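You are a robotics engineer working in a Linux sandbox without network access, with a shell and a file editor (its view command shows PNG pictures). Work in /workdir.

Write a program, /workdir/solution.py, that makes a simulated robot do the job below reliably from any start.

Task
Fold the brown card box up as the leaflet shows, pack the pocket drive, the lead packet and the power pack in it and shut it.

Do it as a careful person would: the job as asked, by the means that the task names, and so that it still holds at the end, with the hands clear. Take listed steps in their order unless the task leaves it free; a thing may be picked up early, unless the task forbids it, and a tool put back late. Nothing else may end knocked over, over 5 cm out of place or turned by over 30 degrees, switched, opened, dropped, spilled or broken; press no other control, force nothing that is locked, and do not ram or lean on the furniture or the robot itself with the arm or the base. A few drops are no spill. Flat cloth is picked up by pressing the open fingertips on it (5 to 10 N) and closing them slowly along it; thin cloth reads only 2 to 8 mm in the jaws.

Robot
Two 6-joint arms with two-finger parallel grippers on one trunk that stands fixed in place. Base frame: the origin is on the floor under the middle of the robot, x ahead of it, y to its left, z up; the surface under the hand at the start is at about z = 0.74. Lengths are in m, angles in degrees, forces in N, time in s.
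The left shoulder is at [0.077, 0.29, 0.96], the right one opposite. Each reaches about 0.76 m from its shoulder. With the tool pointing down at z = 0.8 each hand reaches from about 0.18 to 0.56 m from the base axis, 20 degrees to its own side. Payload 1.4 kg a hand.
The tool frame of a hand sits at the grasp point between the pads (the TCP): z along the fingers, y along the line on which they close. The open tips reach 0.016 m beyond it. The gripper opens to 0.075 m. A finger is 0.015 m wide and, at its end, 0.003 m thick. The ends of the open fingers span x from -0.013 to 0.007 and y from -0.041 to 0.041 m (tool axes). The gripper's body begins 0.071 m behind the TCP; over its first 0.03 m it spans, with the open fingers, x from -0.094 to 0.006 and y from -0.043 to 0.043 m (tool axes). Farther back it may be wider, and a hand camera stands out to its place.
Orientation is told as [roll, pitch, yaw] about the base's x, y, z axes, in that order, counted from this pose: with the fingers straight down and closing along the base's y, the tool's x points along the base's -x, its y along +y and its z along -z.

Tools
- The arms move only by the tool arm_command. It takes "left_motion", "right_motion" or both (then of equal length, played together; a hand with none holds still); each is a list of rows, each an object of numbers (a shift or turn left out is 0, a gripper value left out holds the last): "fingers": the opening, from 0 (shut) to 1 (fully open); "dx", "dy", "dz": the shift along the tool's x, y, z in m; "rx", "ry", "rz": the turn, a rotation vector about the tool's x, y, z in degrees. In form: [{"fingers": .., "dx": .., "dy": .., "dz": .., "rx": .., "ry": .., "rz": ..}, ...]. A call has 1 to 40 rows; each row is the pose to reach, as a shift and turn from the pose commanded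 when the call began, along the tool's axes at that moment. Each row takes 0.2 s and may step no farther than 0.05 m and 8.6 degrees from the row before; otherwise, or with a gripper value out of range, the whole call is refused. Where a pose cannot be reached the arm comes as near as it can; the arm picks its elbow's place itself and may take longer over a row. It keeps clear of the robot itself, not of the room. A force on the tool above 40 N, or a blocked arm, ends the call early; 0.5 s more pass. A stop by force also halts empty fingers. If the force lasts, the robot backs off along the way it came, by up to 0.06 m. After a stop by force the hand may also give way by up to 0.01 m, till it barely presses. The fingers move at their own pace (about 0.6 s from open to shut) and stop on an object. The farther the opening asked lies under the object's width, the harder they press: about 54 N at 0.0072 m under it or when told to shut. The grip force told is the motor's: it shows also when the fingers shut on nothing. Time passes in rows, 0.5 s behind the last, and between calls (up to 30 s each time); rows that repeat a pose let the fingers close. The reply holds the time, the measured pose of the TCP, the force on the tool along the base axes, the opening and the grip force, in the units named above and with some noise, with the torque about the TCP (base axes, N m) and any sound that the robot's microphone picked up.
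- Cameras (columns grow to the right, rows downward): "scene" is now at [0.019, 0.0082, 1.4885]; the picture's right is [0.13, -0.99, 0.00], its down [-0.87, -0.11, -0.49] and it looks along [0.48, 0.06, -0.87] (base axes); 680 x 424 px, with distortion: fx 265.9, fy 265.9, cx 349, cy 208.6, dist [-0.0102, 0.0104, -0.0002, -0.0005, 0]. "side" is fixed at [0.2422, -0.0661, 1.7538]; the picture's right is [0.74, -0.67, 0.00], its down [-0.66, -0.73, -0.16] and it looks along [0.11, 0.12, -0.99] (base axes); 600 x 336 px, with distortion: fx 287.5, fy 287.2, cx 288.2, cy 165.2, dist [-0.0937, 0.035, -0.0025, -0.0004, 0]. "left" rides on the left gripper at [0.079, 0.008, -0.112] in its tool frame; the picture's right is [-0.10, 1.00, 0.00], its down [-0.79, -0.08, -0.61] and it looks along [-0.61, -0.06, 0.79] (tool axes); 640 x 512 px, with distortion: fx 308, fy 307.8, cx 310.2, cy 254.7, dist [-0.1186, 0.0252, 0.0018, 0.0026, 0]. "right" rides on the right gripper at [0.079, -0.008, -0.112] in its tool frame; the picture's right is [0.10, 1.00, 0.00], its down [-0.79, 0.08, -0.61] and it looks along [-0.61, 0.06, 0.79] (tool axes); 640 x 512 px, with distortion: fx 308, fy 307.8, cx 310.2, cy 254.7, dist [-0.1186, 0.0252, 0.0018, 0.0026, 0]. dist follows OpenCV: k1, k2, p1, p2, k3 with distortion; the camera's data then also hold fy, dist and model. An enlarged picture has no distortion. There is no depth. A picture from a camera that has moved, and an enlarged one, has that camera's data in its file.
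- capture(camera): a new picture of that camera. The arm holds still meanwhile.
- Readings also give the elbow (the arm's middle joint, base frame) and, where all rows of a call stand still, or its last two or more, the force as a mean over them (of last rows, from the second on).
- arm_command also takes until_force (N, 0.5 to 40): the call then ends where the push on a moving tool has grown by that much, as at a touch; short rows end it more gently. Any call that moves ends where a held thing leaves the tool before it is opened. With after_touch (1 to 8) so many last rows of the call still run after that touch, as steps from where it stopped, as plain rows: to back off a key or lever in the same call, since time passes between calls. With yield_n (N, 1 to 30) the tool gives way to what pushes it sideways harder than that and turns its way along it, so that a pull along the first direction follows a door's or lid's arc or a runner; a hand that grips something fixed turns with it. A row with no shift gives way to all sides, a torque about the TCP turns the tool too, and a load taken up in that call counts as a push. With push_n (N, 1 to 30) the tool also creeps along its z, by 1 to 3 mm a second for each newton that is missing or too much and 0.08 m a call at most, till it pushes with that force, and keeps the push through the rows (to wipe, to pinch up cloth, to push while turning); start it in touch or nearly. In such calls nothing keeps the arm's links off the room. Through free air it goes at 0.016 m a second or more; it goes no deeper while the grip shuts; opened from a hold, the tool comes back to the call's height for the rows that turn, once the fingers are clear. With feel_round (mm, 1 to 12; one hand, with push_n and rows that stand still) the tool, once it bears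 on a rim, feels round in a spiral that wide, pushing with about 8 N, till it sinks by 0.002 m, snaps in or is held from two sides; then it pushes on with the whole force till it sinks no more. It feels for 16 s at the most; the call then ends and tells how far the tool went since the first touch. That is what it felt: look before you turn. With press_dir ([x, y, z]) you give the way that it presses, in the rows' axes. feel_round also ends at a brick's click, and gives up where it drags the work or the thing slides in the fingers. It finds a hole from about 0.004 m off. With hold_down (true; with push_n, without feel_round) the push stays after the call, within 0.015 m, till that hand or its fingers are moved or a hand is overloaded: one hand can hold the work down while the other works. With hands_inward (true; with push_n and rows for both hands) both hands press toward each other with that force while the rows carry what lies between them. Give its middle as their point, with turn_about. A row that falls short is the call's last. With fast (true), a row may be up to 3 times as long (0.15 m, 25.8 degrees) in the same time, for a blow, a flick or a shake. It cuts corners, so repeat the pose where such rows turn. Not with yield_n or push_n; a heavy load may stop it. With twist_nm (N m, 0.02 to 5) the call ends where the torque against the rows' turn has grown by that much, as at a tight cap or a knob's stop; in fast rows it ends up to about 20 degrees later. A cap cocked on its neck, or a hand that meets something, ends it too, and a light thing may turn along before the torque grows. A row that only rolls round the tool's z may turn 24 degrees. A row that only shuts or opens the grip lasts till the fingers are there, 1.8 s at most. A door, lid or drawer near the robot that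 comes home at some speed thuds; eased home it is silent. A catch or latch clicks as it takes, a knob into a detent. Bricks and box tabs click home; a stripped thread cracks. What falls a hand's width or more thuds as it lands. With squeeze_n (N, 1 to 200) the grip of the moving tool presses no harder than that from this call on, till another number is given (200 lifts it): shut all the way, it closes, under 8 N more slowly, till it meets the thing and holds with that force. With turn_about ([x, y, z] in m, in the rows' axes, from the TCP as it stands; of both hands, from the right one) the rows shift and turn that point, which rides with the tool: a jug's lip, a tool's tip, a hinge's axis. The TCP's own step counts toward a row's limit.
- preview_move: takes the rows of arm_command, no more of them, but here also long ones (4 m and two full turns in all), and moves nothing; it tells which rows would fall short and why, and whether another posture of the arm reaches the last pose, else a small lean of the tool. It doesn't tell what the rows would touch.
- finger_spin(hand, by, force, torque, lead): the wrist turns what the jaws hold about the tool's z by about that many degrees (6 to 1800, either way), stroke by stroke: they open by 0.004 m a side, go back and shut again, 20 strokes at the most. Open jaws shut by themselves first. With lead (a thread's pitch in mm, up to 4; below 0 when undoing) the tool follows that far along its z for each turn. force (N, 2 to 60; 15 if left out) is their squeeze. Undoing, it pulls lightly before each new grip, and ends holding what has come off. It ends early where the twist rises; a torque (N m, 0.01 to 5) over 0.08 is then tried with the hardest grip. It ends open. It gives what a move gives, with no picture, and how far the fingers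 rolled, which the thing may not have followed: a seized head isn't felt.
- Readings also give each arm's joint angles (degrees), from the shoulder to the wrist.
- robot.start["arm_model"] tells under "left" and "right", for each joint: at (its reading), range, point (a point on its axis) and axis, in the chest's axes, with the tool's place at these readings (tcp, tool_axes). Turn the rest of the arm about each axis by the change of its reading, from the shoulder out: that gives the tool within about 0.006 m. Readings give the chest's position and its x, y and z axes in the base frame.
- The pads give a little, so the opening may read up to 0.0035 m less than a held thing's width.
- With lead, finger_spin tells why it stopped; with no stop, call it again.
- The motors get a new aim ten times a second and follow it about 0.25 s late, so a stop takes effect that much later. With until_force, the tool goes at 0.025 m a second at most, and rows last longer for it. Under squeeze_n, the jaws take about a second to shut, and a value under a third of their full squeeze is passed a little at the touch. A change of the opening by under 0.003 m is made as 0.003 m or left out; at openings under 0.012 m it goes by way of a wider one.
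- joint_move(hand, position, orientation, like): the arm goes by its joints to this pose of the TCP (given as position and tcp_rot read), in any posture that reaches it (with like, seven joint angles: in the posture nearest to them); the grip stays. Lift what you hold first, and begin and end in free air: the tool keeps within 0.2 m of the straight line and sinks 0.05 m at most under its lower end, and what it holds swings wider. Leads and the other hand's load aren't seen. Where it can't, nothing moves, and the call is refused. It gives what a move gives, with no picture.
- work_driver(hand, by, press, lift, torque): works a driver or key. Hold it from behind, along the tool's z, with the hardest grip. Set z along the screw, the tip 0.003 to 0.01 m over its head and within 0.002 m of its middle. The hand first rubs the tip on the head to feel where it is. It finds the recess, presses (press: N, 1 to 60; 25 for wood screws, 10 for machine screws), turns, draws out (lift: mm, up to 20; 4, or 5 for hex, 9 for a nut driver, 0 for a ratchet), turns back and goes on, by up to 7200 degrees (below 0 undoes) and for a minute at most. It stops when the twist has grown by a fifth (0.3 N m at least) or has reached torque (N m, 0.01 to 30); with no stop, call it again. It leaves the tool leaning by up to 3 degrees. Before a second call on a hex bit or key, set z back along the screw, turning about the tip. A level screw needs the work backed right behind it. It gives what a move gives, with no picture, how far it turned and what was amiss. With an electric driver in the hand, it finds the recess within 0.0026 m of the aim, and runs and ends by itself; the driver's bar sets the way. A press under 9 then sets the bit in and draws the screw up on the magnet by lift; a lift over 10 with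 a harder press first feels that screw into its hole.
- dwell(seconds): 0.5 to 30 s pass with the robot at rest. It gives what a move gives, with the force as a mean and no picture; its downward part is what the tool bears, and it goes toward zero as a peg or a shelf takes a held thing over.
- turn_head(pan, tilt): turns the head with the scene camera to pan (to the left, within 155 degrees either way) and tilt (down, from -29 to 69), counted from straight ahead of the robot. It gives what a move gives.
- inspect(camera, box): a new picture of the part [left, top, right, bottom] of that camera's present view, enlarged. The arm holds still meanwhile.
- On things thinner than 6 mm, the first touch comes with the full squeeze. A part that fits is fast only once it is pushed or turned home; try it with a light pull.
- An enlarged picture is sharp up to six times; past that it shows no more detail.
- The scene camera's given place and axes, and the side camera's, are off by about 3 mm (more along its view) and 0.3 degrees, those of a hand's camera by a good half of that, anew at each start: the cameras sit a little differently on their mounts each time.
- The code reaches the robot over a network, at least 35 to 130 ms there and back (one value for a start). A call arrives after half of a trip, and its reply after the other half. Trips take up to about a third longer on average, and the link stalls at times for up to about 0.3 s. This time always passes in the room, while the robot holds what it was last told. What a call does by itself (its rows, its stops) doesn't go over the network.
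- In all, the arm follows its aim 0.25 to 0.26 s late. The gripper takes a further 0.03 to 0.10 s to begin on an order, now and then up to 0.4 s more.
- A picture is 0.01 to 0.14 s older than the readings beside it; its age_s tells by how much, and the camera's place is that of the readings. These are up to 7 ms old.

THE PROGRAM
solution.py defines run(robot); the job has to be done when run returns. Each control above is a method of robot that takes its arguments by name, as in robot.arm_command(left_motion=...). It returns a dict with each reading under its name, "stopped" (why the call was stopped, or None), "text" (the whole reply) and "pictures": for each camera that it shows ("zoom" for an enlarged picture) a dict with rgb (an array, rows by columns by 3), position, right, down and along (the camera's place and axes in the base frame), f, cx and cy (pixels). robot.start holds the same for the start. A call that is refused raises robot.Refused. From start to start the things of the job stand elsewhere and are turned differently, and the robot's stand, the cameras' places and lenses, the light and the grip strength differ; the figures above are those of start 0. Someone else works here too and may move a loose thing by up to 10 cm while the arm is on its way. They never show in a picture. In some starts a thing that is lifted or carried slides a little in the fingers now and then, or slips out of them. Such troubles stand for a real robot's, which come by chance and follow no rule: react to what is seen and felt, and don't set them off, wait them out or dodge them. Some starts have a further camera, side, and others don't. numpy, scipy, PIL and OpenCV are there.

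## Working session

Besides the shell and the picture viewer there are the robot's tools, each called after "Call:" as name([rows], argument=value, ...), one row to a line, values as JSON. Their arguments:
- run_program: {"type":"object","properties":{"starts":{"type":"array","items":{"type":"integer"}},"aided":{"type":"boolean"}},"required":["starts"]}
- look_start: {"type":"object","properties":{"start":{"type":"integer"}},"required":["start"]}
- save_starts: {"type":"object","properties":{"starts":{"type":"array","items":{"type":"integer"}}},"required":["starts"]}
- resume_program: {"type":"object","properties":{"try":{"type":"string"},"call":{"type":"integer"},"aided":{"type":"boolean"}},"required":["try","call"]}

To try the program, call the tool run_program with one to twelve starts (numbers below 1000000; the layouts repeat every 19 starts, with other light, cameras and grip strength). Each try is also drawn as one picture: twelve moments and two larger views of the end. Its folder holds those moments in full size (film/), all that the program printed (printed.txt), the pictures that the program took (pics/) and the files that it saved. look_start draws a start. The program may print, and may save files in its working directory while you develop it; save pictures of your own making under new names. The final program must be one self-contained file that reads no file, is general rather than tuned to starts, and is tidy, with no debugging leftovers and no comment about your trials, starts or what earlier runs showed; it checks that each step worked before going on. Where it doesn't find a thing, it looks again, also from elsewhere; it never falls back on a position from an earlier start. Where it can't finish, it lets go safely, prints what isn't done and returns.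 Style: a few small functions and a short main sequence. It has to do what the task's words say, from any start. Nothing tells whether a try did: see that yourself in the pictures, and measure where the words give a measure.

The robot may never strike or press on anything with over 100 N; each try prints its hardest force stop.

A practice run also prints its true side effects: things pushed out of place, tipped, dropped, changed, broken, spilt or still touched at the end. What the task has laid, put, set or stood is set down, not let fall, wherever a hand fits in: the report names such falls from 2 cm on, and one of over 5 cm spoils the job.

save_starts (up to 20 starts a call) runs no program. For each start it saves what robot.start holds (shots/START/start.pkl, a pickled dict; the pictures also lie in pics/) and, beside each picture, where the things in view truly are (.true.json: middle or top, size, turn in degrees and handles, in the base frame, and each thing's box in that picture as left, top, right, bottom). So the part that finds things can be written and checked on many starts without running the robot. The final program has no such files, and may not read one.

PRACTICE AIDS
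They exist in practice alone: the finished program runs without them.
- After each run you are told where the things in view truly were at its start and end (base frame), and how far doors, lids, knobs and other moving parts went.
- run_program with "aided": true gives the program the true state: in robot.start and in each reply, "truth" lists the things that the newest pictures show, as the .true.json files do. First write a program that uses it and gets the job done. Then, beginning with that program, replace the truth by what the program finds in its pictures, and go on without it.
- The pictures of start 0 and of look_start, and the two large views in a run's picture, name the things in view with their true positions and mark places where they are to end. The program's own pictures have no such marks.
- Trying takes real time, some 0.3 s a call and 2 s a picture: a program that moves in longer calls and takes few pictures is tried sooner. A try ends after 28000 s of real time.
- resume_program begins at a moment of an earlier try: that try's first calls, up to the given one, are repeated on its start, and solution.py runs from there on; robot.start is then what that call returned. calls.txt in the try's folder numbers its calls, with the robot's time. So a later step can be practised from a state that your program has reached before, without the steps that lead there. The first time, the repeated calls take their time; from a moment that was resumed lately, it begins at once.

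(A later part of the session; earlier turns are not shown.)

```bash
cd /workdir; cat dev/src/50* 
```

```text
# ---------------------------------------------------------------- handling the card

ABOVE = 0.07
FLEX = 0.0002  # m per N that the fingertips give way unseen by the joints
FRONT = 'front wall', 'wall top', 'inner wall'
PINCH = np.array([0, 0, 0.005])


def TRACE(*a):
    pass


def rest_pose(hand):
    return pose(turn(Z, -SIGN[hand] * 62) @ turn(Y, -33) @ DOWN, (0.3, SIGN[hand] * 0.28, 1.03))


def park(rig, *hands):
    for hand in hands:
        travel(rig, hand, rest_pose(hand))
    rig.play()


def finger_point(opening, side):
    """The end of one finger's pad, in the tool frame."""
    return TIP + np.multiply.outer(side * opening / 2, Y)


def set_on(tools, height, opening=0.0):
    """The poses moved up or down until the fingers' lowest point is at that height."""
    finger = hand_balls(opening)[:FINGER_BALLS]
    lowest = (carry(tools, finger[:, :3])[..., 2] - finger[:, 3]).min(-1)
    return pose(place=np.multiply.outer(height - lowest, Z)) @ tools


def raised(tools, height=ABOVE):
    return shifted(tools, Z * height)


def bending(box, crease, angle, step=15):
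    """States from a crease's present angle on to the given one."""
    return [{**box, crease: a} for a in np.linspace(box[crease], angle, int(abs(angle - box[crease]) / step) + 2)]


def through(box, creases, *stages):
    """States from the present one through stages, each with an angle for every crease named."""
    now = [box[crease] for crease in creases]
    return [box] + [{**box, **dict(zip(creases, np.maximum(now, stage)))} for stage in stages]


def frames_of(panel, states):
    return np.array([panel_frames(state)[panel] for state in states])


def follow(rig, hand, path, forces, points=TIP, openings=None, stride=3):
    """Follow a path against about these forces, learning from the lag how hard to push."""
    arm, extra, last = rig.arms[hand], 0 * Z, len(path) - 1
    points = np.broadcast_to(points, (len(path), 3))
    for k in list(range(len(path))) + [last]:
        force, point = forces[k] + extra, points[k]
        rig.add(hand, shifted(path[k], force * FLEX), 0.008, None if openings is None else openings[k], force, point)
        if (last - k) % stride == 0:
            rig.play()
            lag = carry(path[k], point) - carry(rig.tool(hand), point) + force * FLEX
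            levers = arm.levers(rig.joints(hand), point)
            give = levers.T @ (levers / STIFFNESS[:, None]) + np.eye(3) * 0.0005
            extra = extra + 0.9 * np.linalg.solve(give, lag)
            extra *= min(1, (1.5 + 0.4 * np.linalg.norm(forces[k])) / np.linalg.norm(extra))
            TRACE('push', k, lag * 1e3, force)


def plan_hold(rig, hand, panel, spots, others, states):
    """A pose in which the shut fingers press a panel down at one of the spots, clear of `others`."""
    grid, up = orientations(45)
    frame = panel_frames({**states[0], **dict.fromkeys(('back wall', 'lid'), 0)})[panel]
    tools = np.concatenate([set_on(pose(grid, carry(frame, (*spot, 0)), TIP), TABLE + CARD) for spot in spots])
    taste = np.concatenate([0.5 * degrees_between(up, Z) + 8 * rank for rank in range(len(spots))])
    paths = np.stack([raised(tools), tools, tools], 1)
    best, cost = next(ranked(rig, hand, paths, taste, 0, [states[0], states[0], states[-1]], (panel,), others), (0, np.inf))
    return tools[best], cost


def holding(hand, panel='floor', x=0.0):
    """The panel and the spots on it where the other hand may hold the box down for this one."""
    return panel, [(x, -SIGN[hand] * y) for y in (0, 0.025, 0.05)]


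def choose_with_hold(rig, hand, paths, taste, opening, states, touch, held):
    """The best path for one hand together with a pose in which the other holds the box down."""
    best, hold, least, tried = None, None, np.inf, []
    for index, cost in ranked(rig, hand, paths, taste, opening, states, touch):
        if not held:
            return index, None
        if cost + 10 > least or len(tried) > 7:
            break
        if all((paths[index, 1, :3, :3] * rotation).sum() < 2.9 for rotation in tried):
            tried.append(paths[index, 1, :3, :3])
            tool, extra = plan_hold(rig, OTHER[hand], *held, swept(rig, hand, paths[index], opening), states)
            if cost + extra < least:
                best, hold, least = index, tool, cost + extra
    if best is None:
        raise Setback(f'the hands have no clear way to the {touch[0]}')
    TRACE('plan', rig, hand, touch[0], least, paths[best], hold)
    return best, hold


def line_up(rig, hand, start, opening, hold, pressing=True):
    """Bring one hand to the start of its path while the other presses the box down."""
    travel(rig, OTHER[hand], raised(hold), 0)
    travel(rig, hand, start, opening)
    if pressing:
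        press(rig, OTHER[hand], hold)


def press(rig, hand, hold, force=22):
    rig.add(hand, raised(hold, 0.008), 0.02)
    rig.add(hand, [raised(hold, 0.001), hold], 0.004, force=[0 * Z, -force * Z])
    rig.stay(OTHER[hand], len(rig.queue[hand]) - len(rig.queue[OTHER[hand]]) - 5)


def lift_off(rig, hand, hold):
    rig.align()
    rig.add(hand, hold, 0.01)
    rig.add(hand, raised(hold), 0.025)


def plan_pry(rig, hand, ear, spots, normal, angle=65):
    """The path on which one pad leans on a flat ear's edge and lifts it by friction."""
    opening, outward = 0.04, rig.place[:3, :3] @ unit((*normal, 0))
    along = np.cross(outward, Z)
    states = [{**rig.box, ear: a} for a in [0] * 3 + list(np.linspace(0, angle, 7))]
    frames = frames_of(ear, states)
    paths, taste, points = [], [], []
    for (rank, spot), side, lean, tilt in itertools.product(enumerate(spots), (1, -1), (15, 8), range(-45, 46, 5)):
        rotation = turn(along, -lean) @ turn(outward, tilt) @ np.array([side * np.cross(outward, -Z), side * outward, -Z]).T
        corner = 0.005 * np.sign(-rotation[2, 0]) * min(abs(tilt) / 10, 1)
        point = finger_point(opening, side) + X * corner
        edge = carry(frames, (*spot, 0.0))
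        edge[:3] += np.outer((0.007, 0.007, 0.005), outward) + np.outer((ABOVE, 0.007, 0), Z)
        paths.append(np.concatenate([pose(rotation, edge, point), [pose(rotation, edge[-1] + outward * 0.025, point)]]))
        taste.append(0.6 * abs(tilt) + 2 * (15 - lean) + 5 * rank)
        points.append(point)
    paths = np.array(paths)
    paths = np.concatenate([paths, raised(paths[:, -1:], 0.04)], 1)
    best, hold = choose_with_hold(rig, hand, paths, np.array(taste), opening, states + [rig.box] * 2, (ear,), holding(hand))
    return paths[best], hold, points[best], frames[:, :3, :3] @ unit((*normal, 0)), frames[:, :3, 2]


def pry(rig, hand, ear, spots, normal, push=7.0, lift=1.5):
    path, hold, point, outward, upward = plan_pry(rig, hand, ear, spots, normal)
    line_up(rig, hand, path[0], 0.04, hold)
    rig.add(hand, path[1], 0.02)
    rig.play()
    rig.add(hand, path[[2, 3, 3]], 0.008, point=point,
            force=[-3 * Z, -3 * outward[3] - 4 * Z, -push * outward[3] - 4 * Z])
    rig.stay(hand, 2)
    share = np.minimum(np.linspace(0, 2.5, 7)[1:], 1)[:, None]
    rig.add(hand, path[4:10], 0.006, point=point, force=-push * outward[4:] + lift * share * upward[4:])
    rig.stay(hand, 2)
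    rig.add(hand, path[10:], 0.02)
    lift_off(rig, OTHER[hand], hold)
    park(rig, hand, OTHER[hand])


def overlap(panel, frame, tools):
    """How far the fingers reach through a panel from below."""
    finger, rim = hand_balls(0)[:FINGER_BALLS], ConvexHull(PANELS[panel][3]).equations
    local, radii = carry(inv(frame) @ tools, finger[:, :3]), finger[:, 3]
    beyond = np.maximum((local[..., :2] @ rim[:, :2].T + rim[:, 2]).max(-1), 0)
    return np.where(beyond < radii, local[..., 2] + np.sqrt(np.abs(radii ** 2 - beyond ** 2)), -0.01).max(-1)


def under_edge(panel, frame, rotations, edge, outward):
    """Poses with the fingertips hooked as far under a panel's edge as they go, and how steeply they stand to it."""
    def hooked(slopes):
        reach = np.outer(np.cos(np.radians(slopes)), outward) + np.outer(np.sin(np.radians(slopes)), Z)
        tools = pose(rotations, carry(frame, np.r_[edge, 0] - 0.012 * reach), TIP)
        tools[:, 2, 3] = np.maximum(tools[:, 2, 3], set_on(tools, TABLE + 0.0015)[:, 2, 3])
        return tools

    slopes = np.full(len(rotations), 128.0)
    for step in (64, 32, 16, 8, 4):
        slopes -= step * (overlap(panel, frame, hooked(slopes - step)) < 0.0005)
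    tools = hooked(slopes)
    return tools, np.where(carry(inv(frame) @ tools, TIP)[:, 2] < 0, slopes, 180)


def plan_fold(rig, hand, panel, edges, states, held, touch, steepest):
    """The path on which the shut fingers get under a panel at one of the edges and push it through the states."""
    grid, up = orientations()
    frames, paths, taste, pushes = frames_of(panel, states), [], [], []
    for edge, outward in edges:
        outward = unit((*outward, 0))
        near = (up @ frames[0, :3, :3] @ outward > -0.4) & (rig.arms[hand].inverse(
            pose(grid, carry(frames[0], (*edge, 0)), TIP))[1] > 0)
        steps, slopes = zip(*(under_edge(panel, frame, grid[near], edge, outward) for frame in frames))
        outside = shifted(steps[0], 0.018 * unit(frames[0, :3, :3] @ outward * (1, 1, 0)))
        away = shifted(steps[-1], -0.018 * frames[-1, :3, 2])
        paths.append(np.stack([raised(outside), outside, *steps, away, raised(away)], 1))
        slopes = np.transpose(slopes)
        taste.append(0.3 * degrees_between(up[near], Z) + 0.006 * (slopes ** 2).mean(1)
                     + np.where((slopes[:, 0] > steepest) | (slopes[:, 1:].max(1) > 95), np.inf, 0))
        pushes.append(frames[:, :3, 2] - np.clip(slopes / 40 - 1, 0, 1)[..., None] * (frames[:, :3, :3] @ outward))
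    paths, states = np.concatenate(paths), states[:1] * 2 + states + states[-1:] * 2
    best, hold = choose_with_hold(rig, hand, paths, np.concatenate(taste), 0, states, (panel, *touch), held)
    return paths[best], hold, np.concatenate(pushes)[best]


def fold(rig, hand, panel, edges, states, force, dwell=4, held=None, touch=()):
    """Push a panel through the states, at last with that force, and let the crease set."""
    sprung = held and held[0] == 'lid'
    path, hold, pushes = plan_fold(rig, hand, panel, edges, states, held or holding(hand), touch, 60 if sprung else 105)
    line_up(rig, hand, path[0], 0, hold, not sprung)
    rig.add(hand, path[1], 0.02)
    rig.add(hand, path[2], 0.008)
    if sprung:
        rig.align()
        press(rig, OTHER[hand], hold)
        rig.align()
    follow(rig, hand, path[3:-2], pushes[1:] * force * np.linspace(0.4, 1, len(pushes) - 1)[:, None])
    rig.wait(dwell)
    rig.add(hand, path[-2], 0.008)
    rig.add(hand, path[-1], 0.02)
    lift_off(rig, OTHER[hand], hold)
    park(rig, hand, OTHER[hand])


def plan_pinch(rig, hand, panel, spots, states, held=None, swing=0, skews=(0,), touch=()):
    """The path on which the fingers pinch a panel and take it through the states.

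    Where the panel swings round the line of the pinch, the hand follows only a part of that turn."""
    frames, paths, taste = frames_of(panel, states), [], []
    for (rank, spot), flip, skew, slip in itertools.product(enumerate(spots), (90, -90), skews,
                                                            (0.4, 0.6, 0.8) if swing else (0,)):
        turns = np.add.outer(np.arange(0.0, 360, 10), np.linspace(0, -slip * swing, len(states)))
        rotations = (frames[:, :3, :3] @ turn(PANELS[panel][2], skew)
                     @ turn(Z, turns.ravel()).reshape(*turns.shape, 3, 3) @ turn(X, flip))
        tools = pose(rotations, carry(frames, (*spot, CARD / 2)), PINCH)[rotations[..., 2, 2].max(1) < -0.4]
        backed = tools[:, [0, -1]] @ pose(place=-0.05 * Z)
        paths.append(np.concatenate([backed[:, :1], tools, backed[:, 1:]], 1))
        taste.append(0.5 * degrees_between(-tools[..., :3, 2], Z).mean(1) + abs(skew) + 20 * slip + 5 * rank)
    paths = np.concatenate(paths)
    states = states[:1] + states + states[-1:]
    best, hold = choose_with_hold(rig, hand, paths, np.concatenate(taste), 0.025, states, (panel, *touch), held)
    return paths[best], hold


def take_hold(rig, hand, path, squeeze):
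    rig.add(hand, path[1], 0.015)
    rig.align()
    rig.stay(hand, 4, 0)
    rig.play(squeeze_n=squeeze)


def let_go(rig, hand, tool):
    rig.add(hand, tool, 0.008)
    rig.stay(hand, 3, 0.025)
    rig.add(hand, tool @ pose(place=-0.05 * Z), 0.02)


def directions(path, point=PINCH):
    return unit(np.gradient(carry(path, point), axis=0))


def ear_spot(ear):
    return np.sign(PANELS[ear][3][0]) * (0.1036, 0.123)


def raise_side(rig, hand, angle, dwell):
    """Pinch a side's upright back ear and swing the side up by it."""
    side, ear = f'{hand} side', f'{hand} back ear'
    states = bending({**rig.box, ear: 90}, side, angle, 12)
    swing = SIGN[hand] * (rig.box[side] - angle)
    path, hold = plan_pinch(rig, hand, ear, [ear_spot(ear)], states, holding(hand), swing, range(-20, 21, 10))
    line_up(rig, hand, path[0], 0.025, hold)
    take_hold(rig, hand, path, 10)
    forces = directions(path[1:-1]) * np.linspace(4, 3 + angle / 15, len(states))[:, None]
    follow(rig, hand, path[2:-1], forces[1:], PINCH)
    rig.wait(dwell)
    rig.add(hand, path[-2:-4:-1], 0.008)
    let_go(rig, hand, path[max(len(path) - 5, 1)])
    lift_off(rig, OTHER[hand], hold)
    park(rig, hand, OTHER[hand])


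def plan_move(rig, hand, panel, spots, goal, lift=0.0, touch=()):
    change = inv(rig.place) @ goal
    count = int(max(abs(yaw_of(change)) / 15, np.linalg.norm(change[:3, 3]) / 0.03)) + 2
    places = [rig.place @ flat_pose(*change[:2, 3] * s, yaw_of(change) * s, lift) for s in np.linspace(0, 1, count)]
    states = [{**rig.box, 'floor': place} for place in [rig.place, *places, goal]]
    return plan_pinch(rig, hand, panel, spots, states, touch=touch)


def move_box(rig, hand, panel, spots, goal, lift=0.0, touch=()):
    """Pinch an upright panel and move the whole box by it."""
    path, _ = plan_move(rig, hand, panel, spots, goal, lift, touch)
    travel(rig, hand, path[0], 0.025)
    take_hold(rig, hand, path, 30)
    rig.add(hand, path[2:-1], 0.012)
    rig.stay(hand, 2)
    let_go(rig, hand, path[-2])
    rig.box['floor'] = goal
    park(rig, hand)


def tipping(box, crease, angle):
    """States in which the floor swings up round a wall's crease while that wall stays on the table."""
    return [{**state, 'floor': box['floor'] @ hinge(crease, -state[crease])}
            for state in bending({**box, crease: 0}, crease, angle, 10)]


def tip_floor(rig, hand, panel, spots, wall, angle, force, dwell, touch=()):
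    """Bend a flat wall's crease: one hand presses that wall down, the other swings the floor up."""
    states = tipping(rig.box, wall, angle)
    path, hold = plan_pinch(rig, hand, panel, spots, states, holding(hand, wall, PANELS[wall][1][0] * 1.17), touch=touch)
    line_up(rig, hand, path[0], 0.025, hold)
    take_hold(rig, hand, path, 30)
    forces = directions(path[1:-1]) * force * np.linspace(0.4, 1, len(states))[:, None]
    follow(rig, hand, path[2:-1], forces[1:], PINCH)
    rig.wait(dwell)
    half = len(states) // 2 + 1
    rig.add(hand, path[-2:half - 1:-1], 0.012)
    lift_off(rig, OTHER[hand], hold)
    rig.align()
    rig.add(hand, path[half:0:-1], 0.012)
    let_go(rig, hand, path[1])
    park(rig, hand, OTHER[hand])


def plan_roll(rig, hand):
    """The path on which the far finger rolls the inner wall over while the near one backs the front wall."""
    states = through(rig.box, FRONT, (72, 8, 6), (85, 18, 14), (92, 30, 25), (92, 42, 38), (90, 54, 51), (90, 66, 64),
                     (90, 78, 77), (90, 90, 90))
    frames = frames_of('inner wall', states)
    rolled = np.array([state['wall top'] + state['inner wall'] for state in states])
    plans = []
    for side, tilt, lean, shift in itertools.product((1, -1), (20, 10), range(-30, 31, 10), (0, 0.02)):
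        rotations = (rig.place[:3, :3] @ turn(X, lean) @ turn(Y, -tilt * np.interp(rolled, (30, 80, 110, 180), (0, 1, 1, 0)))
                     @ turn(Z, -90 * side) @ DOWN)
        spots = carry(frames, (-0.152, SIGN[hand] * shift, -0.001))
        ahead = rotations[:, :, 1] * side
        spots -= ahead * 0.003 * np.clip((90 - rolled[:, None]) / 60, 0, 1)
        spots[0] -= frames[0, :3, 2] * 0.012
        behind = carry(inv(rig.place), spots)[:, 0] - (-0.0755 - 0.012 * np.clip((125 - rolled) / 50, 0, 1))
        openings = np.maximum(behind / (ahead @ rig.place[:3, 0]), 0.006)
        points = finger_point(openings, side)
        tools = pose(rotations, spots, points)
        path = np.concatenate([[raised(tools[0], 0.04)], tools, [raised(tools[-1])]])
        plans.append((path, openings, points, 0.5 * abs(lean) + (20 - tilt) + 300 * shift))
    paths, _, _, taste = map(np.array, zip(*plans))
    best, hold = choose_with_hold(rig, hand, paths, taste, 0.03, states[:1] + states + states[-1:], (*FRONT, 'floor'),
                                  holding(hand, x=0.05))
    return *plans[best][:3], hold


def roll_over(rig, hand):
    path, openings, points, hold = plan_roll(rig, hand)
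    line_up(rig, hand, path[0], openings[0], hold)
    rig.add(hand, path[1], 0.012)
    forces = np.array([(1.5, 0, 1), (3, 0, 0), (4, 0, -2), (3, 0, -5), (2, 0, -7), (0, 0, -7), (0, 0, -5), (0, 0, -3)])
    follow(rig, hand, path[2:-1], forces @ rig.place[:3, :3].T, points[1:], openings[1:], 1)
    rig.stay(hand, 5, 0.004)
    rig.play(squeeze_n=25)
    TRACE('rolled', rig.reading[f'{hand}_width'], rig.clicks)
    rig.stay(hand, 3, 0.025)
    rig.add(hand, path[-1], 0.015)
    lift_off(rig, OTHER[hand], hold)
    park(rig, hand, OTHER[hand])


# ---------------------------------------------------------------- handling the things

def plan_carry(rig, hand, name, goals, lift):
    """Tool poses to take a thing up and to set it down at one of the goals, and its width there."""
    frame, half = rig.things[name]
    paths, taste, widths = [], [], []
    for yaw, pitch in itertools.product(range(0, 360, 90), range(-50, 51, 5)):
        width = 2 * half[0 if yaw % 180 else 1]
        if width < MAX_OPENING - 0.012:
            grasp = set_on(frame @ pose(turn(Z, yaw) @ turn(Y, pitch) @ DOWN, point=(0, 0, 0.008)), TABLE + 0.005)
            for (rank, goal), half_turn in itertools.product(enumerate(goals), (0, 180)):
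                drop = goal @ pose(turn(Z, half_turn), Z * half[2]) @ inv(frame) @ grasp
                paths.append([raised(grasp), grasp, raised(grasp, lift), raised(drop, lift), drop, raised(drop)])
                swing = np.degrees(np.linalg.norm(mismatch(drop, grasp)[3:]))
                taste.append(0.8 * abs(pitch) + 0.1 * swing + 3 * rank + 1000 * (width - 2 * half[1]))
                widths.append(width)
    paths, plans = np.array(paths), []
    for width in set(widths):
        choices = ranked(rig, hand, paths, np.where(np.array(widths) == width, taste, np.inf), width + 0.008, touch=(name,))
        plans += [(cost, width, paths[best]) for best, cost in itertools.islice(choices, 1)]
    if not plans:
        raise Setback(f'the {hand} hand cannot take the {name}')
    return min(plans, key=lambda plan: plan[0])


def move_thing(rig, hand, name, goals, lift):
    _, width, path = plan_carry(rig, hand, name, goals, lift)
    travel(rig, hand, path[0], min(width + 0.025, MAX_OPENING))
    rig.add(hand, path[1], 0.015)
    rig.stay(hand, 5, 0)
    rig.play(squeeze_n=12)
    TRACE('grip', name, width, rig.reading[f'{hand}_width'])
    rig.add(hand, path[2:5], 0.015)
    rig.stay(hand, 2)
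    rig.stay(hand, 3, width + 0.008)
    rig.add(hand, path[5], 0.02)
    rig.things[name] = path[4] @ inv(path[1]) @ rig.things[name][0], rig.things[name][1]
    park(rig, hand)
```

```bash
cd /workdir; cat dev/src/60* dev/aid.py dev/build.sh; cat dev/mock.py
```

```text
# ---------------------------------------------------------------- the job

EAR_YAW, FRONT_YAW = -10, 35

def work_place(rig, yaw):
    """A pose for the box, turned by yaw, that keeps it on the mat and off the leaflet."""
    near, far, right, left = rig.mat
    x = min(max(0.37, near + 0.12), far - 0.31)
    return flat_pose(x, (right + left) / 2, yaw)


def room_round(rig, name, frame):
    """A thing's distances there from the card as it lies, from its work places and from the other things."""
    half = rig.things[name][1]
    points = carry(frame, list(itertools.product(*(np.linspace(-h, h, 5) for h in half[:2]), [0])))
    groups = [panel_blocks(rig.box).values(),
              [block for yaw in (EAR_YAW, FRONT_YAW) for block in panel_blocks(flat_box(work_place(rig, yaw))).values()],
              [block for other, block in rig.things.items() if other != name]]
    return np.array([min(block_distance(points * (1, 1, 0) + TABLE * Z, block).min() for block in group) for group in groups])


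def make_room(rig):
    """Set the things that lie near the card at the mat's edges."""
    near, far, right, left = rig.mat
    wanted = np.array([0.05, 0.055, 0.02])
    for name in list(rig.things) * 2:
        frame = rig.things[name][0]
        hand, edge = ('left', left) if frame[1, 3] > rig.place[1, 3] else ('right', right)
        lack = (wanted - room_round(rig, name, frame)).max()
        goals = []
        for x in np.arange(max(near + 0.06, 0.26), far - 0.08, 0.01):
            goal = flat_pose(x, edge - SIGN[hand] * 0.003, 0)
            room = room_round(rig, name, goal)
            if room[[0, 2]].min() > 0.012 and max((wanted - room).max(), 0) < lack - 0.008:
                goals.append((max((wanted - room).max(), 0) + 0.02 * abs(x - 0.36 + 0.08 * SIGN[hand]), len(goals), goal))
        if goals:
            move_thing(rig, hand, name, [goal for *_, goal in sorted(goals)[:5]], 0.015)


def ear_edges(ear):
    x, s = np.sign(PANELS[ear][3][0])
    tip = np.abs(PANELS[ear][3][:, 0]).max()
    return [((x * tip, s * 0.117), (x, 0)), ((x * (tip - 0.008), s * 0.132), (x * 0.46, s * 0.89))]


def fold_back_ear(rig, hand):
    ear, s = f'{hand} back ear', SIGN[hand]
    if rig.box[ear] < 10:
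        pry(rig, hand, ear, [(0.111, 0.1328 * s)], (0.46, 0.89 * s))
    else:
        fold(rig, hand, ear, ear_edges(ear), bending(rig.box, ear, 160, 20), 2)
    observe(rig, ear)


def fold_front_ear(rig, hand):
    ear, side, s = f'{hand} front ear', f'{hand} side', SIGN[hand]
    if rig.box[side] < 15:
        raise_side(rig, hand, 60, 0.5)
        observe(rig, side)
    else:
        fold(rig, hand, ear, ear_edges(ear), bending(rig.box, ear, 160, 20), 2)
        observe(rig, ear)


def prepare(rig):
    for hand in HANDS:
        rig.jump(hand, rig.arms[hand].joints_for(rest_pose(hand)))
    find_blank(rig)
    find_mat(rig)
    find_things(rig, THINGS)
    for hand in HANDS:
        calibrate(rig, hand)
    rig.play()


def tip_front(rig, hand):
    ear = f'{hand} back ear'
    tip_floor(rig, hand, ear, [ear_spot(ear)], 'front wall', 48, 2.5, 3)


def raise_front(rig, hand):
    s = SIGN[hand]
    states = through(rig.box, FRONT, (45, 4, 3), (62, 10, 8), (78, 18, 14), (90, 26, 22), (98, 36, 32))
    fold(rig, hand, 'inner wall', [((-0.1675, y), (-1, 0)) for y in (0.05 * s, -0.05 * s)], states, 4, touch=FRONT)


def fold_on_lid(rig, hand, panel, angle=160):
    s = np.sign(PANELS[panel][1][1])
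    edges = ([((0.2894, y), (1, 0)) for y in (0, 0.05, -0.05)] + [((0.281, 0.078 * s), (0.29, 0.96 * s)) for s in (1, -1)]
             if panel == 'flap' else [((x, 0.1266 * s), (0, s)) for x in (0.19, 0.22)] + [((0.238, 0.118 * s), (0.94, 0.35 * s))])
    states = bending({**rig.box, 'back wall': 0, 'lid': 0, panel: max(rig.box[panel], 22)}, panel, angle, 20)
    spots = [(0.17, 0), (0.15, 0.04), (0.15, -0.04)] if panel == 'flap' else [(0.185, 0), (0.185, -0.04 * s), (0.15, 0), (0.22, 0)]
    fold(rig, hand, panel, edges, states, 9, held=('lid', spots))


def move_by_ear(rig, hand, goal):
    ear = f'{hand} back ear'
    move_box(rig, hand, ear, [ear_spot(ear)], goal)
    observe(rig)


def keep_at(rig, done, action, *arguments, tries=4):
    """Repeat an action until it has had its effect."""
    for _ in range(tries):
        if done():
            return
        action(rig, *arguments)
    if not done():
        raise Setback(f'{action.__name__} {arguments}')


def fold_ears(rig):
    first = 'left' if yaw_of(rig.place) > 0 else 'right'
    keep_at(rig, lambda: rig.box[f'{first} back ear'] > 75, fold_back_ear, first)
    move_by_ear(rig, first, work_place(rig, EAR_YAW))
    make_room(rig)
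    keep_at(rig, lambda: rig.box[f'{OTHER[first]} back ear'] > 75, fold_back_ear, OTHER[first])
    keep_at(rig, lambda: rig.box['left front ear'] > 75, fold_front_ear, 'left')
    keep_at(rig, lambda: rig.box['right side'] > 15, fold_front_ear, 'right')
    move_by_ear(rig, 'left', work_place(rig, FRONT_YAW))
    keep_at(rig, lambda: rig.box['right front ear'] > 75, fold_front_ear, 'right')
"""practice only: truth and printing"""
import pickle, sys, time
import sol
from sol import *
np.set_printoptions(precision=1,suppress=True,linewidth=200)
ITEMS={'pocket drive':(0.098,0.054,0.017),'lead packet':(0.1,0.042,0.022),'power pack':(0.06,0.042,0.026)}
SH=lambda n:''.join(w[0] for w in n.split()) if ' ' in n else n
def truth(r):
    B=None;ang={};things={};z=None
    for t in r.get('truth') or []:
        n=t['name'].replace('brown card box ','').replace('lid wing','wing').replace('lid flap','flap')
        if n=='brown card box': B=flat_pose(*t['centre'][:2],t['yaw']+90); z=(t['centre'][2],t['tilt'])
        elif 'now' in t: ang[n]=t['now']
        elif n in ITEMS: things[n]=(pose(turn(Z,t['yaw']),t['centre']),np.array(ITEMS[n])/2)
    return B,ang,things,z
def fmt(x):
    if isinstance(x,(float,np.floating)): return f'{x:.2f}' if abs(x)<2 else f'{x:.1f}'
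    return str(x)
VERBOSE=False
def describe(rig,tool):
    L=inv(rig.place)@tool; f=lambda v:','.join(str(int(round(x))) for x in v)
    return f'up {f(-L[:2,2]*100)} cam {f(L[:2,0]*100)} tip {f(carry(L,TIP)*1e3)}'
def trace(*a):
    if a[0]=='observe':
        rig=a[1]; B,ang,_,z=truth(rig.reading); t=f'{rig.n} SEEN {a[2]:.2f} '+angles_text(rig.box)+f' at {rig.place[:2,3]*1e3} {yaw_of(rig.place):.1f}'
        bad={k:v for k,v in ang.items() if abs(v-rig.box[k])>3}
        if bad: t+=' TRUE '+' '.join(f'{SH(k)}={v:.0f}' for k,v in bad.items())
        print(t); save(rig)
    elif a[0]=='plan': print(f'  plan {a[2][0]} {SH(a[3])} {a[4]:.0f}',describe(a[1],a[5][2]),'|',describe(a[1],a[6]))
    elif a[0]=='push':
        if VERBOSE: print('   push',*map(fmt,a[1:]))
    else: print(*map(fmt,a))
def angles_text(ang): return ' '.join(f'{SH(k)}={v:.0f}' for k,v in sorted(ang.items()) if k!='floor' and abs(v)>2.5)
def say(rig,tag,r=None):
    B,ang,_,z=truth(r or rig.reading); t=f'{rig.n} {tag}: TRUE '+angles_text(ang)
    if B is not None and rig.box:
        D=inv(rig.place)@B; t+=f' box {D[:2,3]*1e3} {yaw_of(D):.0f}'+(f' {z}' if z[1] or z[0]>0.7425 else '')
    print(t)
def save(rig):
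    pickle.dump({k:v for k,v in rig.__dict__.items() if k not in('robot','note','reading')},open(f'state_{rig.n}.pkl','wb'))
def begin(robot,state=None,keep=False):
    if state:
        rig=Rig.__new__(Rig); rig.__dict__.update(pickle.load(open(state,'rb'))); rig.robot=robot; rig.queue={h:[] for h in HANDS}; rig.reading=robot.start if 'left_position' in robot.start else robot.dwell(seconds=0.5); rig.n+='left_position' not in robot.start
    else:
        rig=Rig(robot); rig.n=0
    def note(r):
        Rig.note(rig,r); rig.n+=1
        for l in r['text'].split('\n'):
            if any(w in l for w in('sound','click','thud','heard')): print('   ',rig.n,l[:200])
        return r
    rig.note=note; sol.TRACE=trace
    if True:
        plain=sol.take_view
        def kept(rig,camera,points):
            v=plain(rig,camera,points); rig.n+=1
            if not keep: return v
            balls=np.concatenate([rig.arms[h].balls(rig.tool(h),rig.opening[h])[1] for h in HANDS])
            lens=dict(v.lens); lens['rgb']=cv2.imencode('.png',lens['rgb'])[1]
            pickle.dump(dict(name=camera,lens=lens,camera=v.camera,balls=balls,box=rig.box and dict(rig.box),things=dict(rig.things),truth=rig.reading.get('truth')),open(f'view_{rig.n:04d}.pkl','wb'))
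            return v
        sol.take_view=kept
    return rig
def load_view(path):
    d=pickle.load(open(path,'rb')); d['lens']['rgb']=cv2.imdecode(d['lens']['rgb'],1)
    return View(d['lens'],d['camera'],d['balls']),d
def overlay(view,box,blocks=(),scale=1):
    im=view.lens['rgb'][:,:,::-1].copy(); im[np.isnan(view.colour[...,0]),0]=160
    im=cv2.resize(im,None,fx=scale,fy=scale,interpolation=cv2.INTER_CUBIC)
    shown,_,px,nn=visible_edges(view,panel_frames(box),blocks)
    good=np.nan_to_num(edge_strength(view,px,nn,2)).max(1)>0.35
    for p,g in zip(px[shown],good[shown]): cv2.circle(im,tuple(((p+.5)*scale).astype(int).tolist()),1,(0,255,255) if g else (0,0,255),-1)
    for c in block_corners(blocks): cv2.polylines(im,[cv2.convexHull((view.pixels(c)*scale).astype(np.int32))],True,(255,0,255),1)
    return im
#!/bin/sh
cd /workdir/dev; cat src/*.py > sol.py; python3 -c "import sol"
"""offline planning checks"""
import sys; sys.path.insert(0,'/workdir/dev')
from aid import *
import json
def layout(s):
    st=pickle.load(open(f'/workdir/shots/{s}/start.pkl','rb')); t=json.load(open(f'/workdir/shots/{s}/pics/000_scene.true.json')); t=t if isinstance(t,list) else t['things']
    rig=Rig(type('R',(),{'start':st})); place,_,rig.things,_=truth({'truth':t}); rig.box=flat_box(place)
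    C=card_corners(rig.box); fence_mat(rig,C[...,0].min(),max(C[...,0].max()+0.01,0.64),place[1,3]-0.255,place[1,3]+0.255)
    return rig
def attempt(f,*a,**k):
    try: return f'{f(*a,**k)[0]:4.0f}'
    except Setback: return '   -'
def blame(rig,hand,path,opening,states,touch=()):
    """worst obstacle at each step of a path"""
    slack,balls=rig.arms[hand].balls(path,opening); out=[]
    margin=np.r_[np.clip(0.002-(hand_balls(0)[:,2]-TIP[2])*0.16,0,0.02),[0.025]*6]
    for k in range(len(path)):
        blocks={**rig.fixtures,**rig.things,**panel_blocks(states[min(k,len(states)-1)])}; w=(-9,)
        for n,b in blocks.items():
            d=1-(block_distance(balls[k,:,:3],b)-balls[k,:,3])/margin
            if n in touch: d[:FINGER_BALLS]=0
            elif n=='table' or n in PANELS and abs(b[0][2,3]-TABLE)<CARD: d[:FINGER_BALLS]-=0.003/margin[:FINGER_BALLS]
            if d.max()>w[0]: w=(d.max(),SH(str(n)),d.argmax()-FINGER_BALLS)
        out.append(f'{w[0]:.1f}:{w[1]}#{w[2]}' if w[0]>0 else '.')
    return f'slack {slack.min():.0f} '+' '.join(out)
class Fake:
    """a robot that goes exactly where it is told; counts time"""
    def __init__(s,start):
        s.start=start; s.t=0; s.T={h:pose(Rotation.from_euler('xyz',start[f'{h}_tcp_rot'],degrees=True).as_matrix()@DOWN,start[f'{h}_position']) for h in HANDS}; s.w={h:.075 for h in HANDS}; s.log=[]
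    def reply(s):
        r={'text':'','stopped':None,'t':s.t}
        for h in HANDS: r[f'{h}_position']=s.T[h][:3,3]; r[f'{h}_tcp_rot']=Rotation.from_matrix(s.T[h][:3,:3]@DOWN).as_euler('xyz',degrees=True); r[f'{h}_width']=s.w[h]; r[f'{h}_contact_force']=[0,0,0]
        return r
    def dwell(s,seconds): s.t+=seconds+.6; return s.reply()
    def joint_move(s,hand,position,orientation,**k):
        s.T[hand]=pose(Rotation.from_euler('xyz',orientation,degrees=True).as_matrix()@DOWN,position); s.t+=1; return s.reply()
    def arm_command(s,**k):
        ns=set()
        for h in HANDS:
            rows=k.get(f'{h}_motion')
            if rows is None: continue
            ns.add(len(rows)); P=np.eye(4)
            for r in rows:
                Q=twist([r['dx'],r['dy'],r['dz'],*np.radians([r['rx'],r['ry'],r['rz']])]); m=mismatch(Q,P); P=Q
                assert np.linalg.norm(m[:3])<=.05 and np.degrees(np.linalg.norm(m[3:]))<=8.6 and 0<=r['fingers']<=1,m
            s.T[h]=s.T[h]@P; s.w[h]=rows[-1]['fingers']*.075
        assert len(ns)==1 and 0<min(ns)<=40,ns
        s.t+=.2*min(ns)+.6; return s.reply()
def faked(s):
    rig=layout(s); rig.robot=Fake(rig.robot.start)
    for h in HANDS: rig.jump(h,rig.arms[h].joints_for(rest_pose(h)))
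    return rig
def canon(cx,cy,yaw=0,**ang):
    rig=faked(0); rig.box={**flat_box(flat_pose(cx,cy,yaw)),**ang}; fence_mat(rig,cx-0.17,max(cx+0.3,0.64),cy-0.255,cy+0.255)
    for n,(u,v) in {'pocket drive':(-0.02,-0.25),'lead packet':(0.12,-0.25),'power pack':(0.05,0.25)}.items():
        rig.things[n]=flat_pose(cx+u,cy+v,0,TABLE+rig.things[n][1][2]),rig.things[n][1]
    rig.robot.t=0; sol.TRACE=trace
    return rig
def go(f,rig,*a,**k):
    t=rig.robot.t; t0=time.time()
    try: f(rig,*a,**k); print(f'      sim {rig.robot.t-t:.0f}s cpu {time.time()-t0:.1f}')
    except Setback as e: print('  SETBACK',e)
EARS={f'{h} {e} ear':90 for h in HANDS for e in('front','back')}
def cost(f,rig,*a,**k):
    """planning only"""
    class Done(Exception): pass
    def tr(*x):
        if x[0]=='plan': raise Done(x[4],x)
    sol.TRACE=tr
    try: f(rig,*a,**k); return '  ok'
    except Done as e: return f'{e.args[0]:4.0f}'
    except Setback: return '   -'
def posed(cx,cy,yaw,far=0.65,**ang):
    rig=canon(cx,cy,yaw,**ang); rig.things={}; rig.fixtures['leaflet']=between((max(far,card_corners(rig.box)[...,0].max()+.01),-1,0),(2,1,1.2)); del rig.fixtures['poster']; return rig
```

```bash
cd /workdir; cat dev/src/40*
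```

```text
# ---------------------------------------------------------------- seeing

def project(lens, camera, points):
    local = (points - camera[:3, 3]) @ camera[:3, :3]
    return local[..., :2] / np.maximum(local[..., 2:], 0.01) * lens['f'] + (lens['cx'], lens['cy'])


class View:
    """A picture as brightness, redness and yellowness beyond the mat's; blank behind the arms."""

    def __init__(self, picture, camera, balls):
        self.lens, self.camera = picture, camera
        logs = np.log(cv2.GaussianBlur(picture['rgb'].astype(np.float32), (0, 0), 0.9) + 6)
        self.colour = logs @ np.float32([[1 / 3, 1, 0], [1 / 3, -1, 1], [1 / 3, 0, -1]])
        green = (self.colour[..., 2] - self.colour[..., 1] > 0.17) & (self.colour[..., 1] < 0) & (self.colour[..., 0] > 4)
        self.colour -= np.median(self.colour[green], 0) if green.mean() > 0.02 else np.float32((4.8, -0.18, 0.06))
        depths = (balls[:, :3] - camera[:3, 3]) @ camera[:3, 2]
        for ball, depth in zip(balls, depths):
            if depth > 2.5 * ball[3] + 0.02:
                centre = self.pixels(ball[:3]).astype(int).tolist()
                cv2.circle(self.colour, centre, int((ball[3] + 0.003) / depth * picture['f']), [np.nan] * 3, -1)

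    def pixels(self, points):
        return project(self.lens, self.camera, points)

    def sample(self, pixels):
        return cv2.remap(self.colour, pixels.astype(np.float32), None, cv2.INTER_LINEAR, borderValue=[np.nan] * 3)


def take_view(rig, camera, points):
    """A picture of the part of a camera's field that holds these points."""
    frame = rig.head if camera == 'scene' else rig.arms[camera].camera(rig.joints(camera))
    lens = rig.lenses[camera]
    pixels, size = project(lens, frame, points), np.array(lens['rgb'].shape[1::-1])
    half = size * min((np.ptp(pixels, axis=0) / size).max() * 0.55, 0.5)
    middle = np.clip((pixels.min(0) + pixels.max(0)) / 2, half, size - half)
    reply = rig.robot.inspect(camera=camera, box=np.r_[middle - half, middle + half].astype(int).tolist())
    balls = np.concatenate([rig.arms[hand].balls(rig.tool(hand), rig.opening[hand])[1] for hand in HANDS])
    return View(reply['pictures']['zoom'], frame, balls)


def outline_samples(step=0.005):
    """Points along each panel's outline, with the panel's number and the outward direction."""
    samples = []
    for number, (*_, outline) in enumerate(PANELS.values()):
        sense = np.sign(cv2.contourArea(outline.astype(np.float32), True))
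        for a, b in zip(outline, np.roll(outline, -1, 0)):
            count = int(np.linalg.norm(b - a) / step)
            outward = unit(((b - a)[1], (a - b)[0], 0)) * sense
            samples += [(number, (*(a + (b - a) * (k + 0.5) / count), CARD / 2), outward) for k in range(count)]
    return [np.array(column) for column in zip(*samples)]


OWNER, OUTLINE, OUTWARD = outline_samples()


def outline_points(frames, local=OUTLINE):
    frames = np.array(list(frames.values()))[OWNER]
    return np.einsum('nij,nj->ni', frames[:, :3, :3], local) + frames[:, :3, 3]


def visible_edges(view, frames, blockers):
    """Which outline samples show as edges, where on the card they lie, their pixels and normals."""
    axes = np.array(list(frames.values()))[OWNER, :3, :3]
    points, outward = outline_points(frames), np.einsum('nij,nj->ni', axes, OUTWARD)
    sight = view.camera[:3, 3] - points
    face = np.sign((sight * axes[:, :, 2]).sum(1)) * ((sight * outward).sum(1) < 0)
    local = OUTLINE + np.outer(face, Z * CARD / 2)
    blocks = [panel_block(name, frame) for name, frame in frames.items()] + list(blockers)
    into, halves = inv(np.array([block[0] for block in blocks])), np.array([block[1] for block in blocks])[:, None]
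    covered = (np.abs(carry(into, points + outward * 0.0035)) < halves).all(-1)
    start = carry(into, points + unit(sight) * 0.005)
    ray = carry(into, view.camera[:3, 3])[:, None] - start + 1e-12
    a, b = (halves - start) / ray, (-halves - start) / ray
    covered |= np.maximum(np.minimum(a, b).max(-1), 0) < np.minimum(np.maximum(a, b).min(-1), 1)
    covered[OWNER, np.arange(len(OWNER))] = False
    points = outline_points(frames, local)
    pixels = view.pixels(points)
    along = view.pixels(points + np.cross(axes[:, :, 2], outward) * 0.001) - pixels
    normals = unit(along[:, ::-1] * (1, -1) + 1e-9)
    normals *= np.sign((normals * (view.pixels(points + outward * 0.001) - pixels)).sum(1))[:, None]
    return ~covered.any(0), local, pixels, normals


def like_card(colour):
    return ramp(np.abs(colour[..., 1] - 0.38), 0.17, 0.11) * ramp(colour[..., 2], 0.04, 0.12)


def edge_strength(view, pixels, normals, reach):
    """For each whole offset along the normals, how much the picture looks like an edge of card."""
    offsets = np.arange(-reach - 3, reach + 4)
    colours = view.sample(pixels[:, None] + normals[:, None] * offsets[:, None])
    step = np.linalg.norm((colours[:, 2:-4] - colours[:, 4:-2]) * (0.6, 2, 1), axis=-1)
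    return like_card(colours[:, :-6]) * step / (step + 0.12)


def fit_edges(views, scene, spread, reaches, blockers=()):
    """Fit the values that `scene` turns into panel frames; also give the share of edges found."""
    values = np.zeros(len(spread))
    for reach in reaches:
        frames, matches, expected = scene(values), [], 0
        for view in views:
            shown, local, pixels, normals = visible_edges(view, frames, blockers)
            strength = edge_strength(view, pixels, normals, reach)
            shown &= np.isfinite(strength[:, reach])
            strength = np.nan_to_num(strength)
            best = (strength * (1 - 0.3 * np.linspace(-1, 1, 2 * reach + 1) ** 2))[:, 1:-1].argmax(1) + 1
            before, peak, after = np.take_along_axis(strength, best[:, None] + [-1, 0, 1], 1).T
            offset = best - reach + np.clip((before - after) / (2 * (before + after - 2 * peak) - 1e-6), -1, 1)
            found = shown & (peak > 0.35)
            matches.append((view, found, local, (pixels + normals * offset[:, None])[found], normals[found]))
            expected += shown.sum()

        def residual(values):
            frames = scene(values)
            return np.concatenate([((view.pixels(outline_points(frames, local)[found]) - goal) * normals).sum(1)
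                                   for view, found, local, goal, normals in matches])

        misfit, scale = residual(values), reach / 3
        slope = np.array([residual(values + step) - misfit for step in np.diag(spread) * 1e-3]).T * 1e3
        change = np.zeros(len(spread))
        for _ in range(5):
            weight = 0.1 / (scale ** 2 + (misfit + slope @ change) ** 2)
            change = -np.linalg.solve(slope.T @ (slope * weight[:, None]) + np.eye(len(spread)),
                                      slope.T @ (weight * misfit) + values / spread)
        values = values + change * spread
    return values, (np.abs(misfit + slope @ change) < 2).sum() / max(expected, 1)


def edge_score(views, frames, blockers, reach=2):
    """How well the pictures bear out the edges of these panel frames."""
    score = 0
    for view in views:
        shown, _, pixels, normals = visible_edges(view, frames, blockers)
        score += np.nansum(edge_strength(view, pixels, normals, reach).max(1)[shown] - 0.4)
    return score


def locate(view, parts, near, reach, turns, step):
    """The level pose around `near` at which each part's silhouette stands out most in its likeness."""
    size = int((max(np.linalg.norm(corners, axis=-1).max() for _, corners in parts) * 1.2 + 0.03) / step)
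    count, eye, results = int(reach / step), view.camera[:3, 3], []
    axis = np.arange(-size - count, size + count + 1) * step
    ground = np.stack(np.meshgrid(axis + near[0, 3], axis + near[1, 3], [TABLE]), -1)[:, :, 0]
    colours = view.sample(view.pixels(ground))
    pictures = [np.nan_to_num(likeness(colours)).astype(np.float32) for likeness, _ in parts]
    for angle in turns:
        fit = 1
        for picture, (_, corners) in zip(pictures, parts):
            points = carry(near @ pose(turn(Z, angle)), corners)
            shadows = eye + (points - eye) * (TABLE - eye[2]) / (points[..., 2:] - eye[2])
            mask = np.zeros((2 * size + 1,) * 2, np.float32)
            for shadow in np.round(((shadows - near[:3, 3])[..., :2] / step + size) * 8).astype(np.int32):
                cv2.fillConvexPoly(mask, cv2.convexHull(shadow), 1.0, shift=3)
            ring = cv2.dilate(mask, np.ones((2 * round(0.006 / step) + 1,) * 2)) - mask
            fit = fit * np.maximum(cv2.matchTemplate(picture, mask / mask.sum() - ring / ring.sum(), cv2.TM_CCORR), 0)
        _, score, _, (column, row) = cv2.minMaxLoc(fit)
        results.append((score, (column - count) * step, (row - count) * step, angle))
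    score, x, y, angle = max(results)
    return shifted(near @ pose(turn(Z, angle)), (x, y, 0)), score


def ramp(value, none, full):
    return np.clip((value - none) / (full - none), 0, 1)


def like_mat(colour):
    return ramp(np.hypot(colour[..., 1], colour[..., 2]), 0.14, 0.08)


def like_orange(colour):
    return ramp(colour[..., 1], 0.45, 0.6) * ramp(colour[..., 2], 0.2, 0.35)


def like_blue(colour):
    return ramp(colour[..., 1], -0.15, -0.4) * ramp(colour[..., 2], -0.2, -0.45)


def like_plain(colour):
    return ramp(np.hypot(colour[..., 1] - 0.15, colour[..., 2] + 0.08), 0.2, 0.1)


def like_white(colour):
    return like_plain(colour) * ramp(colour[..., 0], -0.7, 0.4)


def like_black(colour):
    return np.maximum(like_plain(colour) * 0.4, ramp(colour[..., 0], -0.2, -1.4)) * (1 - like_orange(colour))


def slab(low, high, width, bottom, top):
    return np.array([list(itertools.product((low, high), (-width / 2, width / 2), (bottom, top)))]) / 1000


# Each thing's size, the score from which it counts as seen, and the parts that it is known by.
THINGS = {
    'pocket drive': ((0.098, 0.054, 0.017), 0.05, [(like_orange, slab(-48, 48, 53, 2, 16)),
                                                   (like_plain, slab(-40, 40, 42, 17, 17))]),
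    'lead packet': ((0.1, 0.042, 0.022), 0.05, [(like_white, slab(-28, 50, 42, 0, 22)),
                                                (like_blue, slab(-50, -28, 42, 22, 22))]),
    'power pack': ((0.06, 0.042, 0.026), 0.05, [(like_black, slab(-30, 30, 42, 0, 26)),
                                                (like_white, slab(-21, 21, 24, 26, 26))])}


def square(frame, half, height=0.0):
    return frame[:3, 3] + np.array(list(itertools.product((-half, half), (-half, half), (0, height))))


def spot_thing(view, name, near, reach):
    """A thing's pose on its base and its score, searched around a pose."""
    for reach, turns, step in ((reach, range(0, 360, 8), 0.003), (0.012, range(-8, 9, 2), 0.001)):
        near, score = locate(view, THINGS[name][2], near, reach, turns, step)
    return near, score


def find_blank(rig):
    """Find the flat blank and, by it, how the head's camera truly sits."""
    ahead = flat_pose(0.42, 0, 0)
    view = take_view(rig, 'scene', square(ahead, 0.33))
    rough = locate(view, [(like_card, card_corners(flat_box(np.eye(4))))], ahead, 0.2, range(-42, 43, 3), 0.003)[0]
    view = take_view(rig, 'scene', card_corners(flat_box(rough)).reshape(-1, 3))
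    values, share = fit_edges([view], lambda values: panel_frames(flat_box(rough @ twist(values))),
                              [0.02, 0.02, 0.006, 0.006, 0.006, 0.1], (16, 10, 6, 4, 3), [rig.fixtures['plate']])
    if share < 0.6:
        raise Setback('the flat box is not in view')
    seen = rough @ twist(values)
    rig.box = flat_box(flat_pose(seen[0, 3], seen[1, 3], yaw_of(seen)))
    rig.head = rig.place @ inv(seen) @ rig.head
    return share


def fence_mat(rig, near, far, right, left):
    """Note the free part of the mat, and keep the hands off what stands round it."""
    rig.mat = near, far, right, left
    rig.fixtures.update(leaflet=between((far, -1, 0), (2, 1, 1.2)),
                        poster=between((far - 0.05, left + 0.02, 0), (2, 1, 1.2)),
                        leads=between((0, left + 0.04, 0), (2, 1, TABLE + 0.01)),
                        hub=between((0, left + 0.14, 0), (2, 1, TABLE + 0.1)))


def find_mat(rig):
    """Measure the mat between its side edges and up to the leaflet behind the blank."""
    corners = card_corners(rig.box).reshape(-1, 3)
    xs, ys = (rig.place[i, 3] + np.arange(low, 0.42, 0.002) for i, low in enumerate((-0.1, -0.42)))
    ground = np.stack(np.meshgrid(xs, ys, [TABLE], indexing='ij'), -1)[:, :, 0]
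    view = take_view(rig, 'scene', ground[::20, ::20].reshape(-1, 3))
    green = like_mat(view.sample(view.pixels(ground))) > 0.5
    across = ys[green[xs < corners[:, 0].max()].mean(0) > 0.15]
    middle = np.median(across[[0, -1]]) if len(across) else np.nan
    if not 0.45 < np.ptp(across if len(across) else 0) < 0.57:
        raise Setback('the mat is not in view')
    bare = green[:, np.abs(ys - middle) < 0.18].mean(1) < 0.15
    far = xs[(bare & (xs > corners[:, 0].max() - 0.01)).argmax()]
    fence_mat(rig, corners[:, 0].min(), max(far, corners[:, 0].max()), across[0], across[-1])
    TRACE('mat', np.array(rig.mat) * 1e3)


def sighting(rig, hand, search):
    """The joints and the true pose of a hand's camera, measured on the flat blank."""
    view = take_view(rig, hand, card_corners(rig.box).reshape(-1, 3))

    def scene(values):
        return panel_frames(flat_box(view.camera @ twist(values) @ inv(view.camera) @ rig.place))

    starts = [np.radians((0, 0, 0, a, b, 0)) for a, b in itertools.product(np.arange(-search, search + 1), repeat=2)]
    first = max(starts, key=lambda values: edge_score([view], scene(values), (), 5))
    values, share = fit_edges([view], lambda values: scene(values + first), [0.012] * 3 + [0.05] * 3,
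                              (24, 16, 12, 8, 6, 4, 3, 3), [rig.fixtures['plate']])
    return (rig.joints(hand), view.camera @ inv(twist(values + first))), share


def survey_poses(rig, hand, count=7):
    """Widely different tool poses from which a hand's camera sees the blank."""
    arm = rig.arms[hand]
    tools = pose(orientations(45)[0], carry(rig.place, (0.03, 0.03 * SIGN[hand], 0)), carry(arm.mount, (0, -0.09, 0.3)))
    slack, balls = arm.balls(tools, MAX_OPENING)
    tools = tools[(slack > 10) & ((tools @ arm.mount)[:, 2, 2] < -0.4)
                  & (crowding(balls, obstacles(rig, rig.box), others=standing(rig, OTHER[hand])) <= 0)]
    joints = arm.inverse(tools)[0] * (2, 2, 2, 1, 1, 0.6)
    picks = [np.linalg.norm(joints - joints.mean(0), axis=1).argmin()]
    while len(picks) < count:
        picks.append(np.linalg.norm(joints[:, None] - joints[picks], axis=-1).min(1).argmax())
    return tools[picks[:1] + sorted(picks[1:], key=lambda k: SIGN[hand] * joints[k, 5])]


def calibrate(rig, hand):
    """Learn where a hand truly is for its readings, by looking at the blank from several poses."""
    samples = []
    for tool in survey_poses(rig, hand):
        travel(rig, hand, tool)
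        rig.play()
        sample, share = sighting(rig, hand, 3 if samples else 8)
        TRACE('sight', share, mismatch(sample[1], rig.arms[hand].camera(sample[0])) * 1e3)
        if share > 0.6:
            samples.append(sample)
            misfits = rig.arms[hand].calibrate(samples)
    TRACE('misfits', misfits * 1e3, rig.arms[hand].errors * 1e3)
    travel(rig, hand, rest_pose(hand))
    if len(samples) < 4:
        raise Setback(f'the {hand} hand does not see the box')


def observe(rig, *creases):
    """Measure where the box is and how far its creases are bent; the named ones may be anywhere."""
    corners = card_corners(rig.box).reshape(-1, 3)
    points = np.concatenate([corners + 0.03 * sense for sense in (1, -1)] + [square(rig.place, 0.1, 0.07)])
    views = [take_view(rig, camera, points) for camera in ('scene',) + HANDS]
    blockers = [rig.fixtures['plate'], *rig.things.values()]

    def changed(values):
        return {'floor': rig.place @ flat_pose(*values[:3], 0),
                **{name: rig.box[name] + change for name, change in zip(CREASES, values[3:])}}

    def refine(bend, reaches):
        values, share = fit_edges(views, lambda values: panel_frames(changed(values)),
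                                  [0.01, 0.01, 3] + [bend] * len(CREASES), reaches, blockers)
        rig.box = changed(values)
        return share

    refine(0.5, (16, 10, 6))
    for crease in creases:
        rig.box[crease] = max(range(0, 121, 3), key=lambda angle: edge_score(
            views, panel_frames({**rig.box, crease: angle}), blockers))
    share = refine(6, (8, 5, 4, 3))
    TRACE('observe', rig, share)
    return share


def find_things(rig, names):
    view = take_view(rig, 'scene', square(rig.place @ pose(place=0.08 * X), 0.34))
    for name in names:
        size, least, _ = THINGS[name]
        frame, score = spot_thing(view, name, rig.place @ pose(place=0.08 * X), 0.36)
        TRACE('thing', name, score, frame[:2, 3] * 1e3, yaw_of(frame))
        if score < least:
            raise Setback(f'the {name} is not in view')
        rig.things[name] = shifted(frame, Z * size[2] / 2), np.array(size) / 2
```

```bash
cd /workdir; sh dev/build.sh
```

```text
(no output)
```

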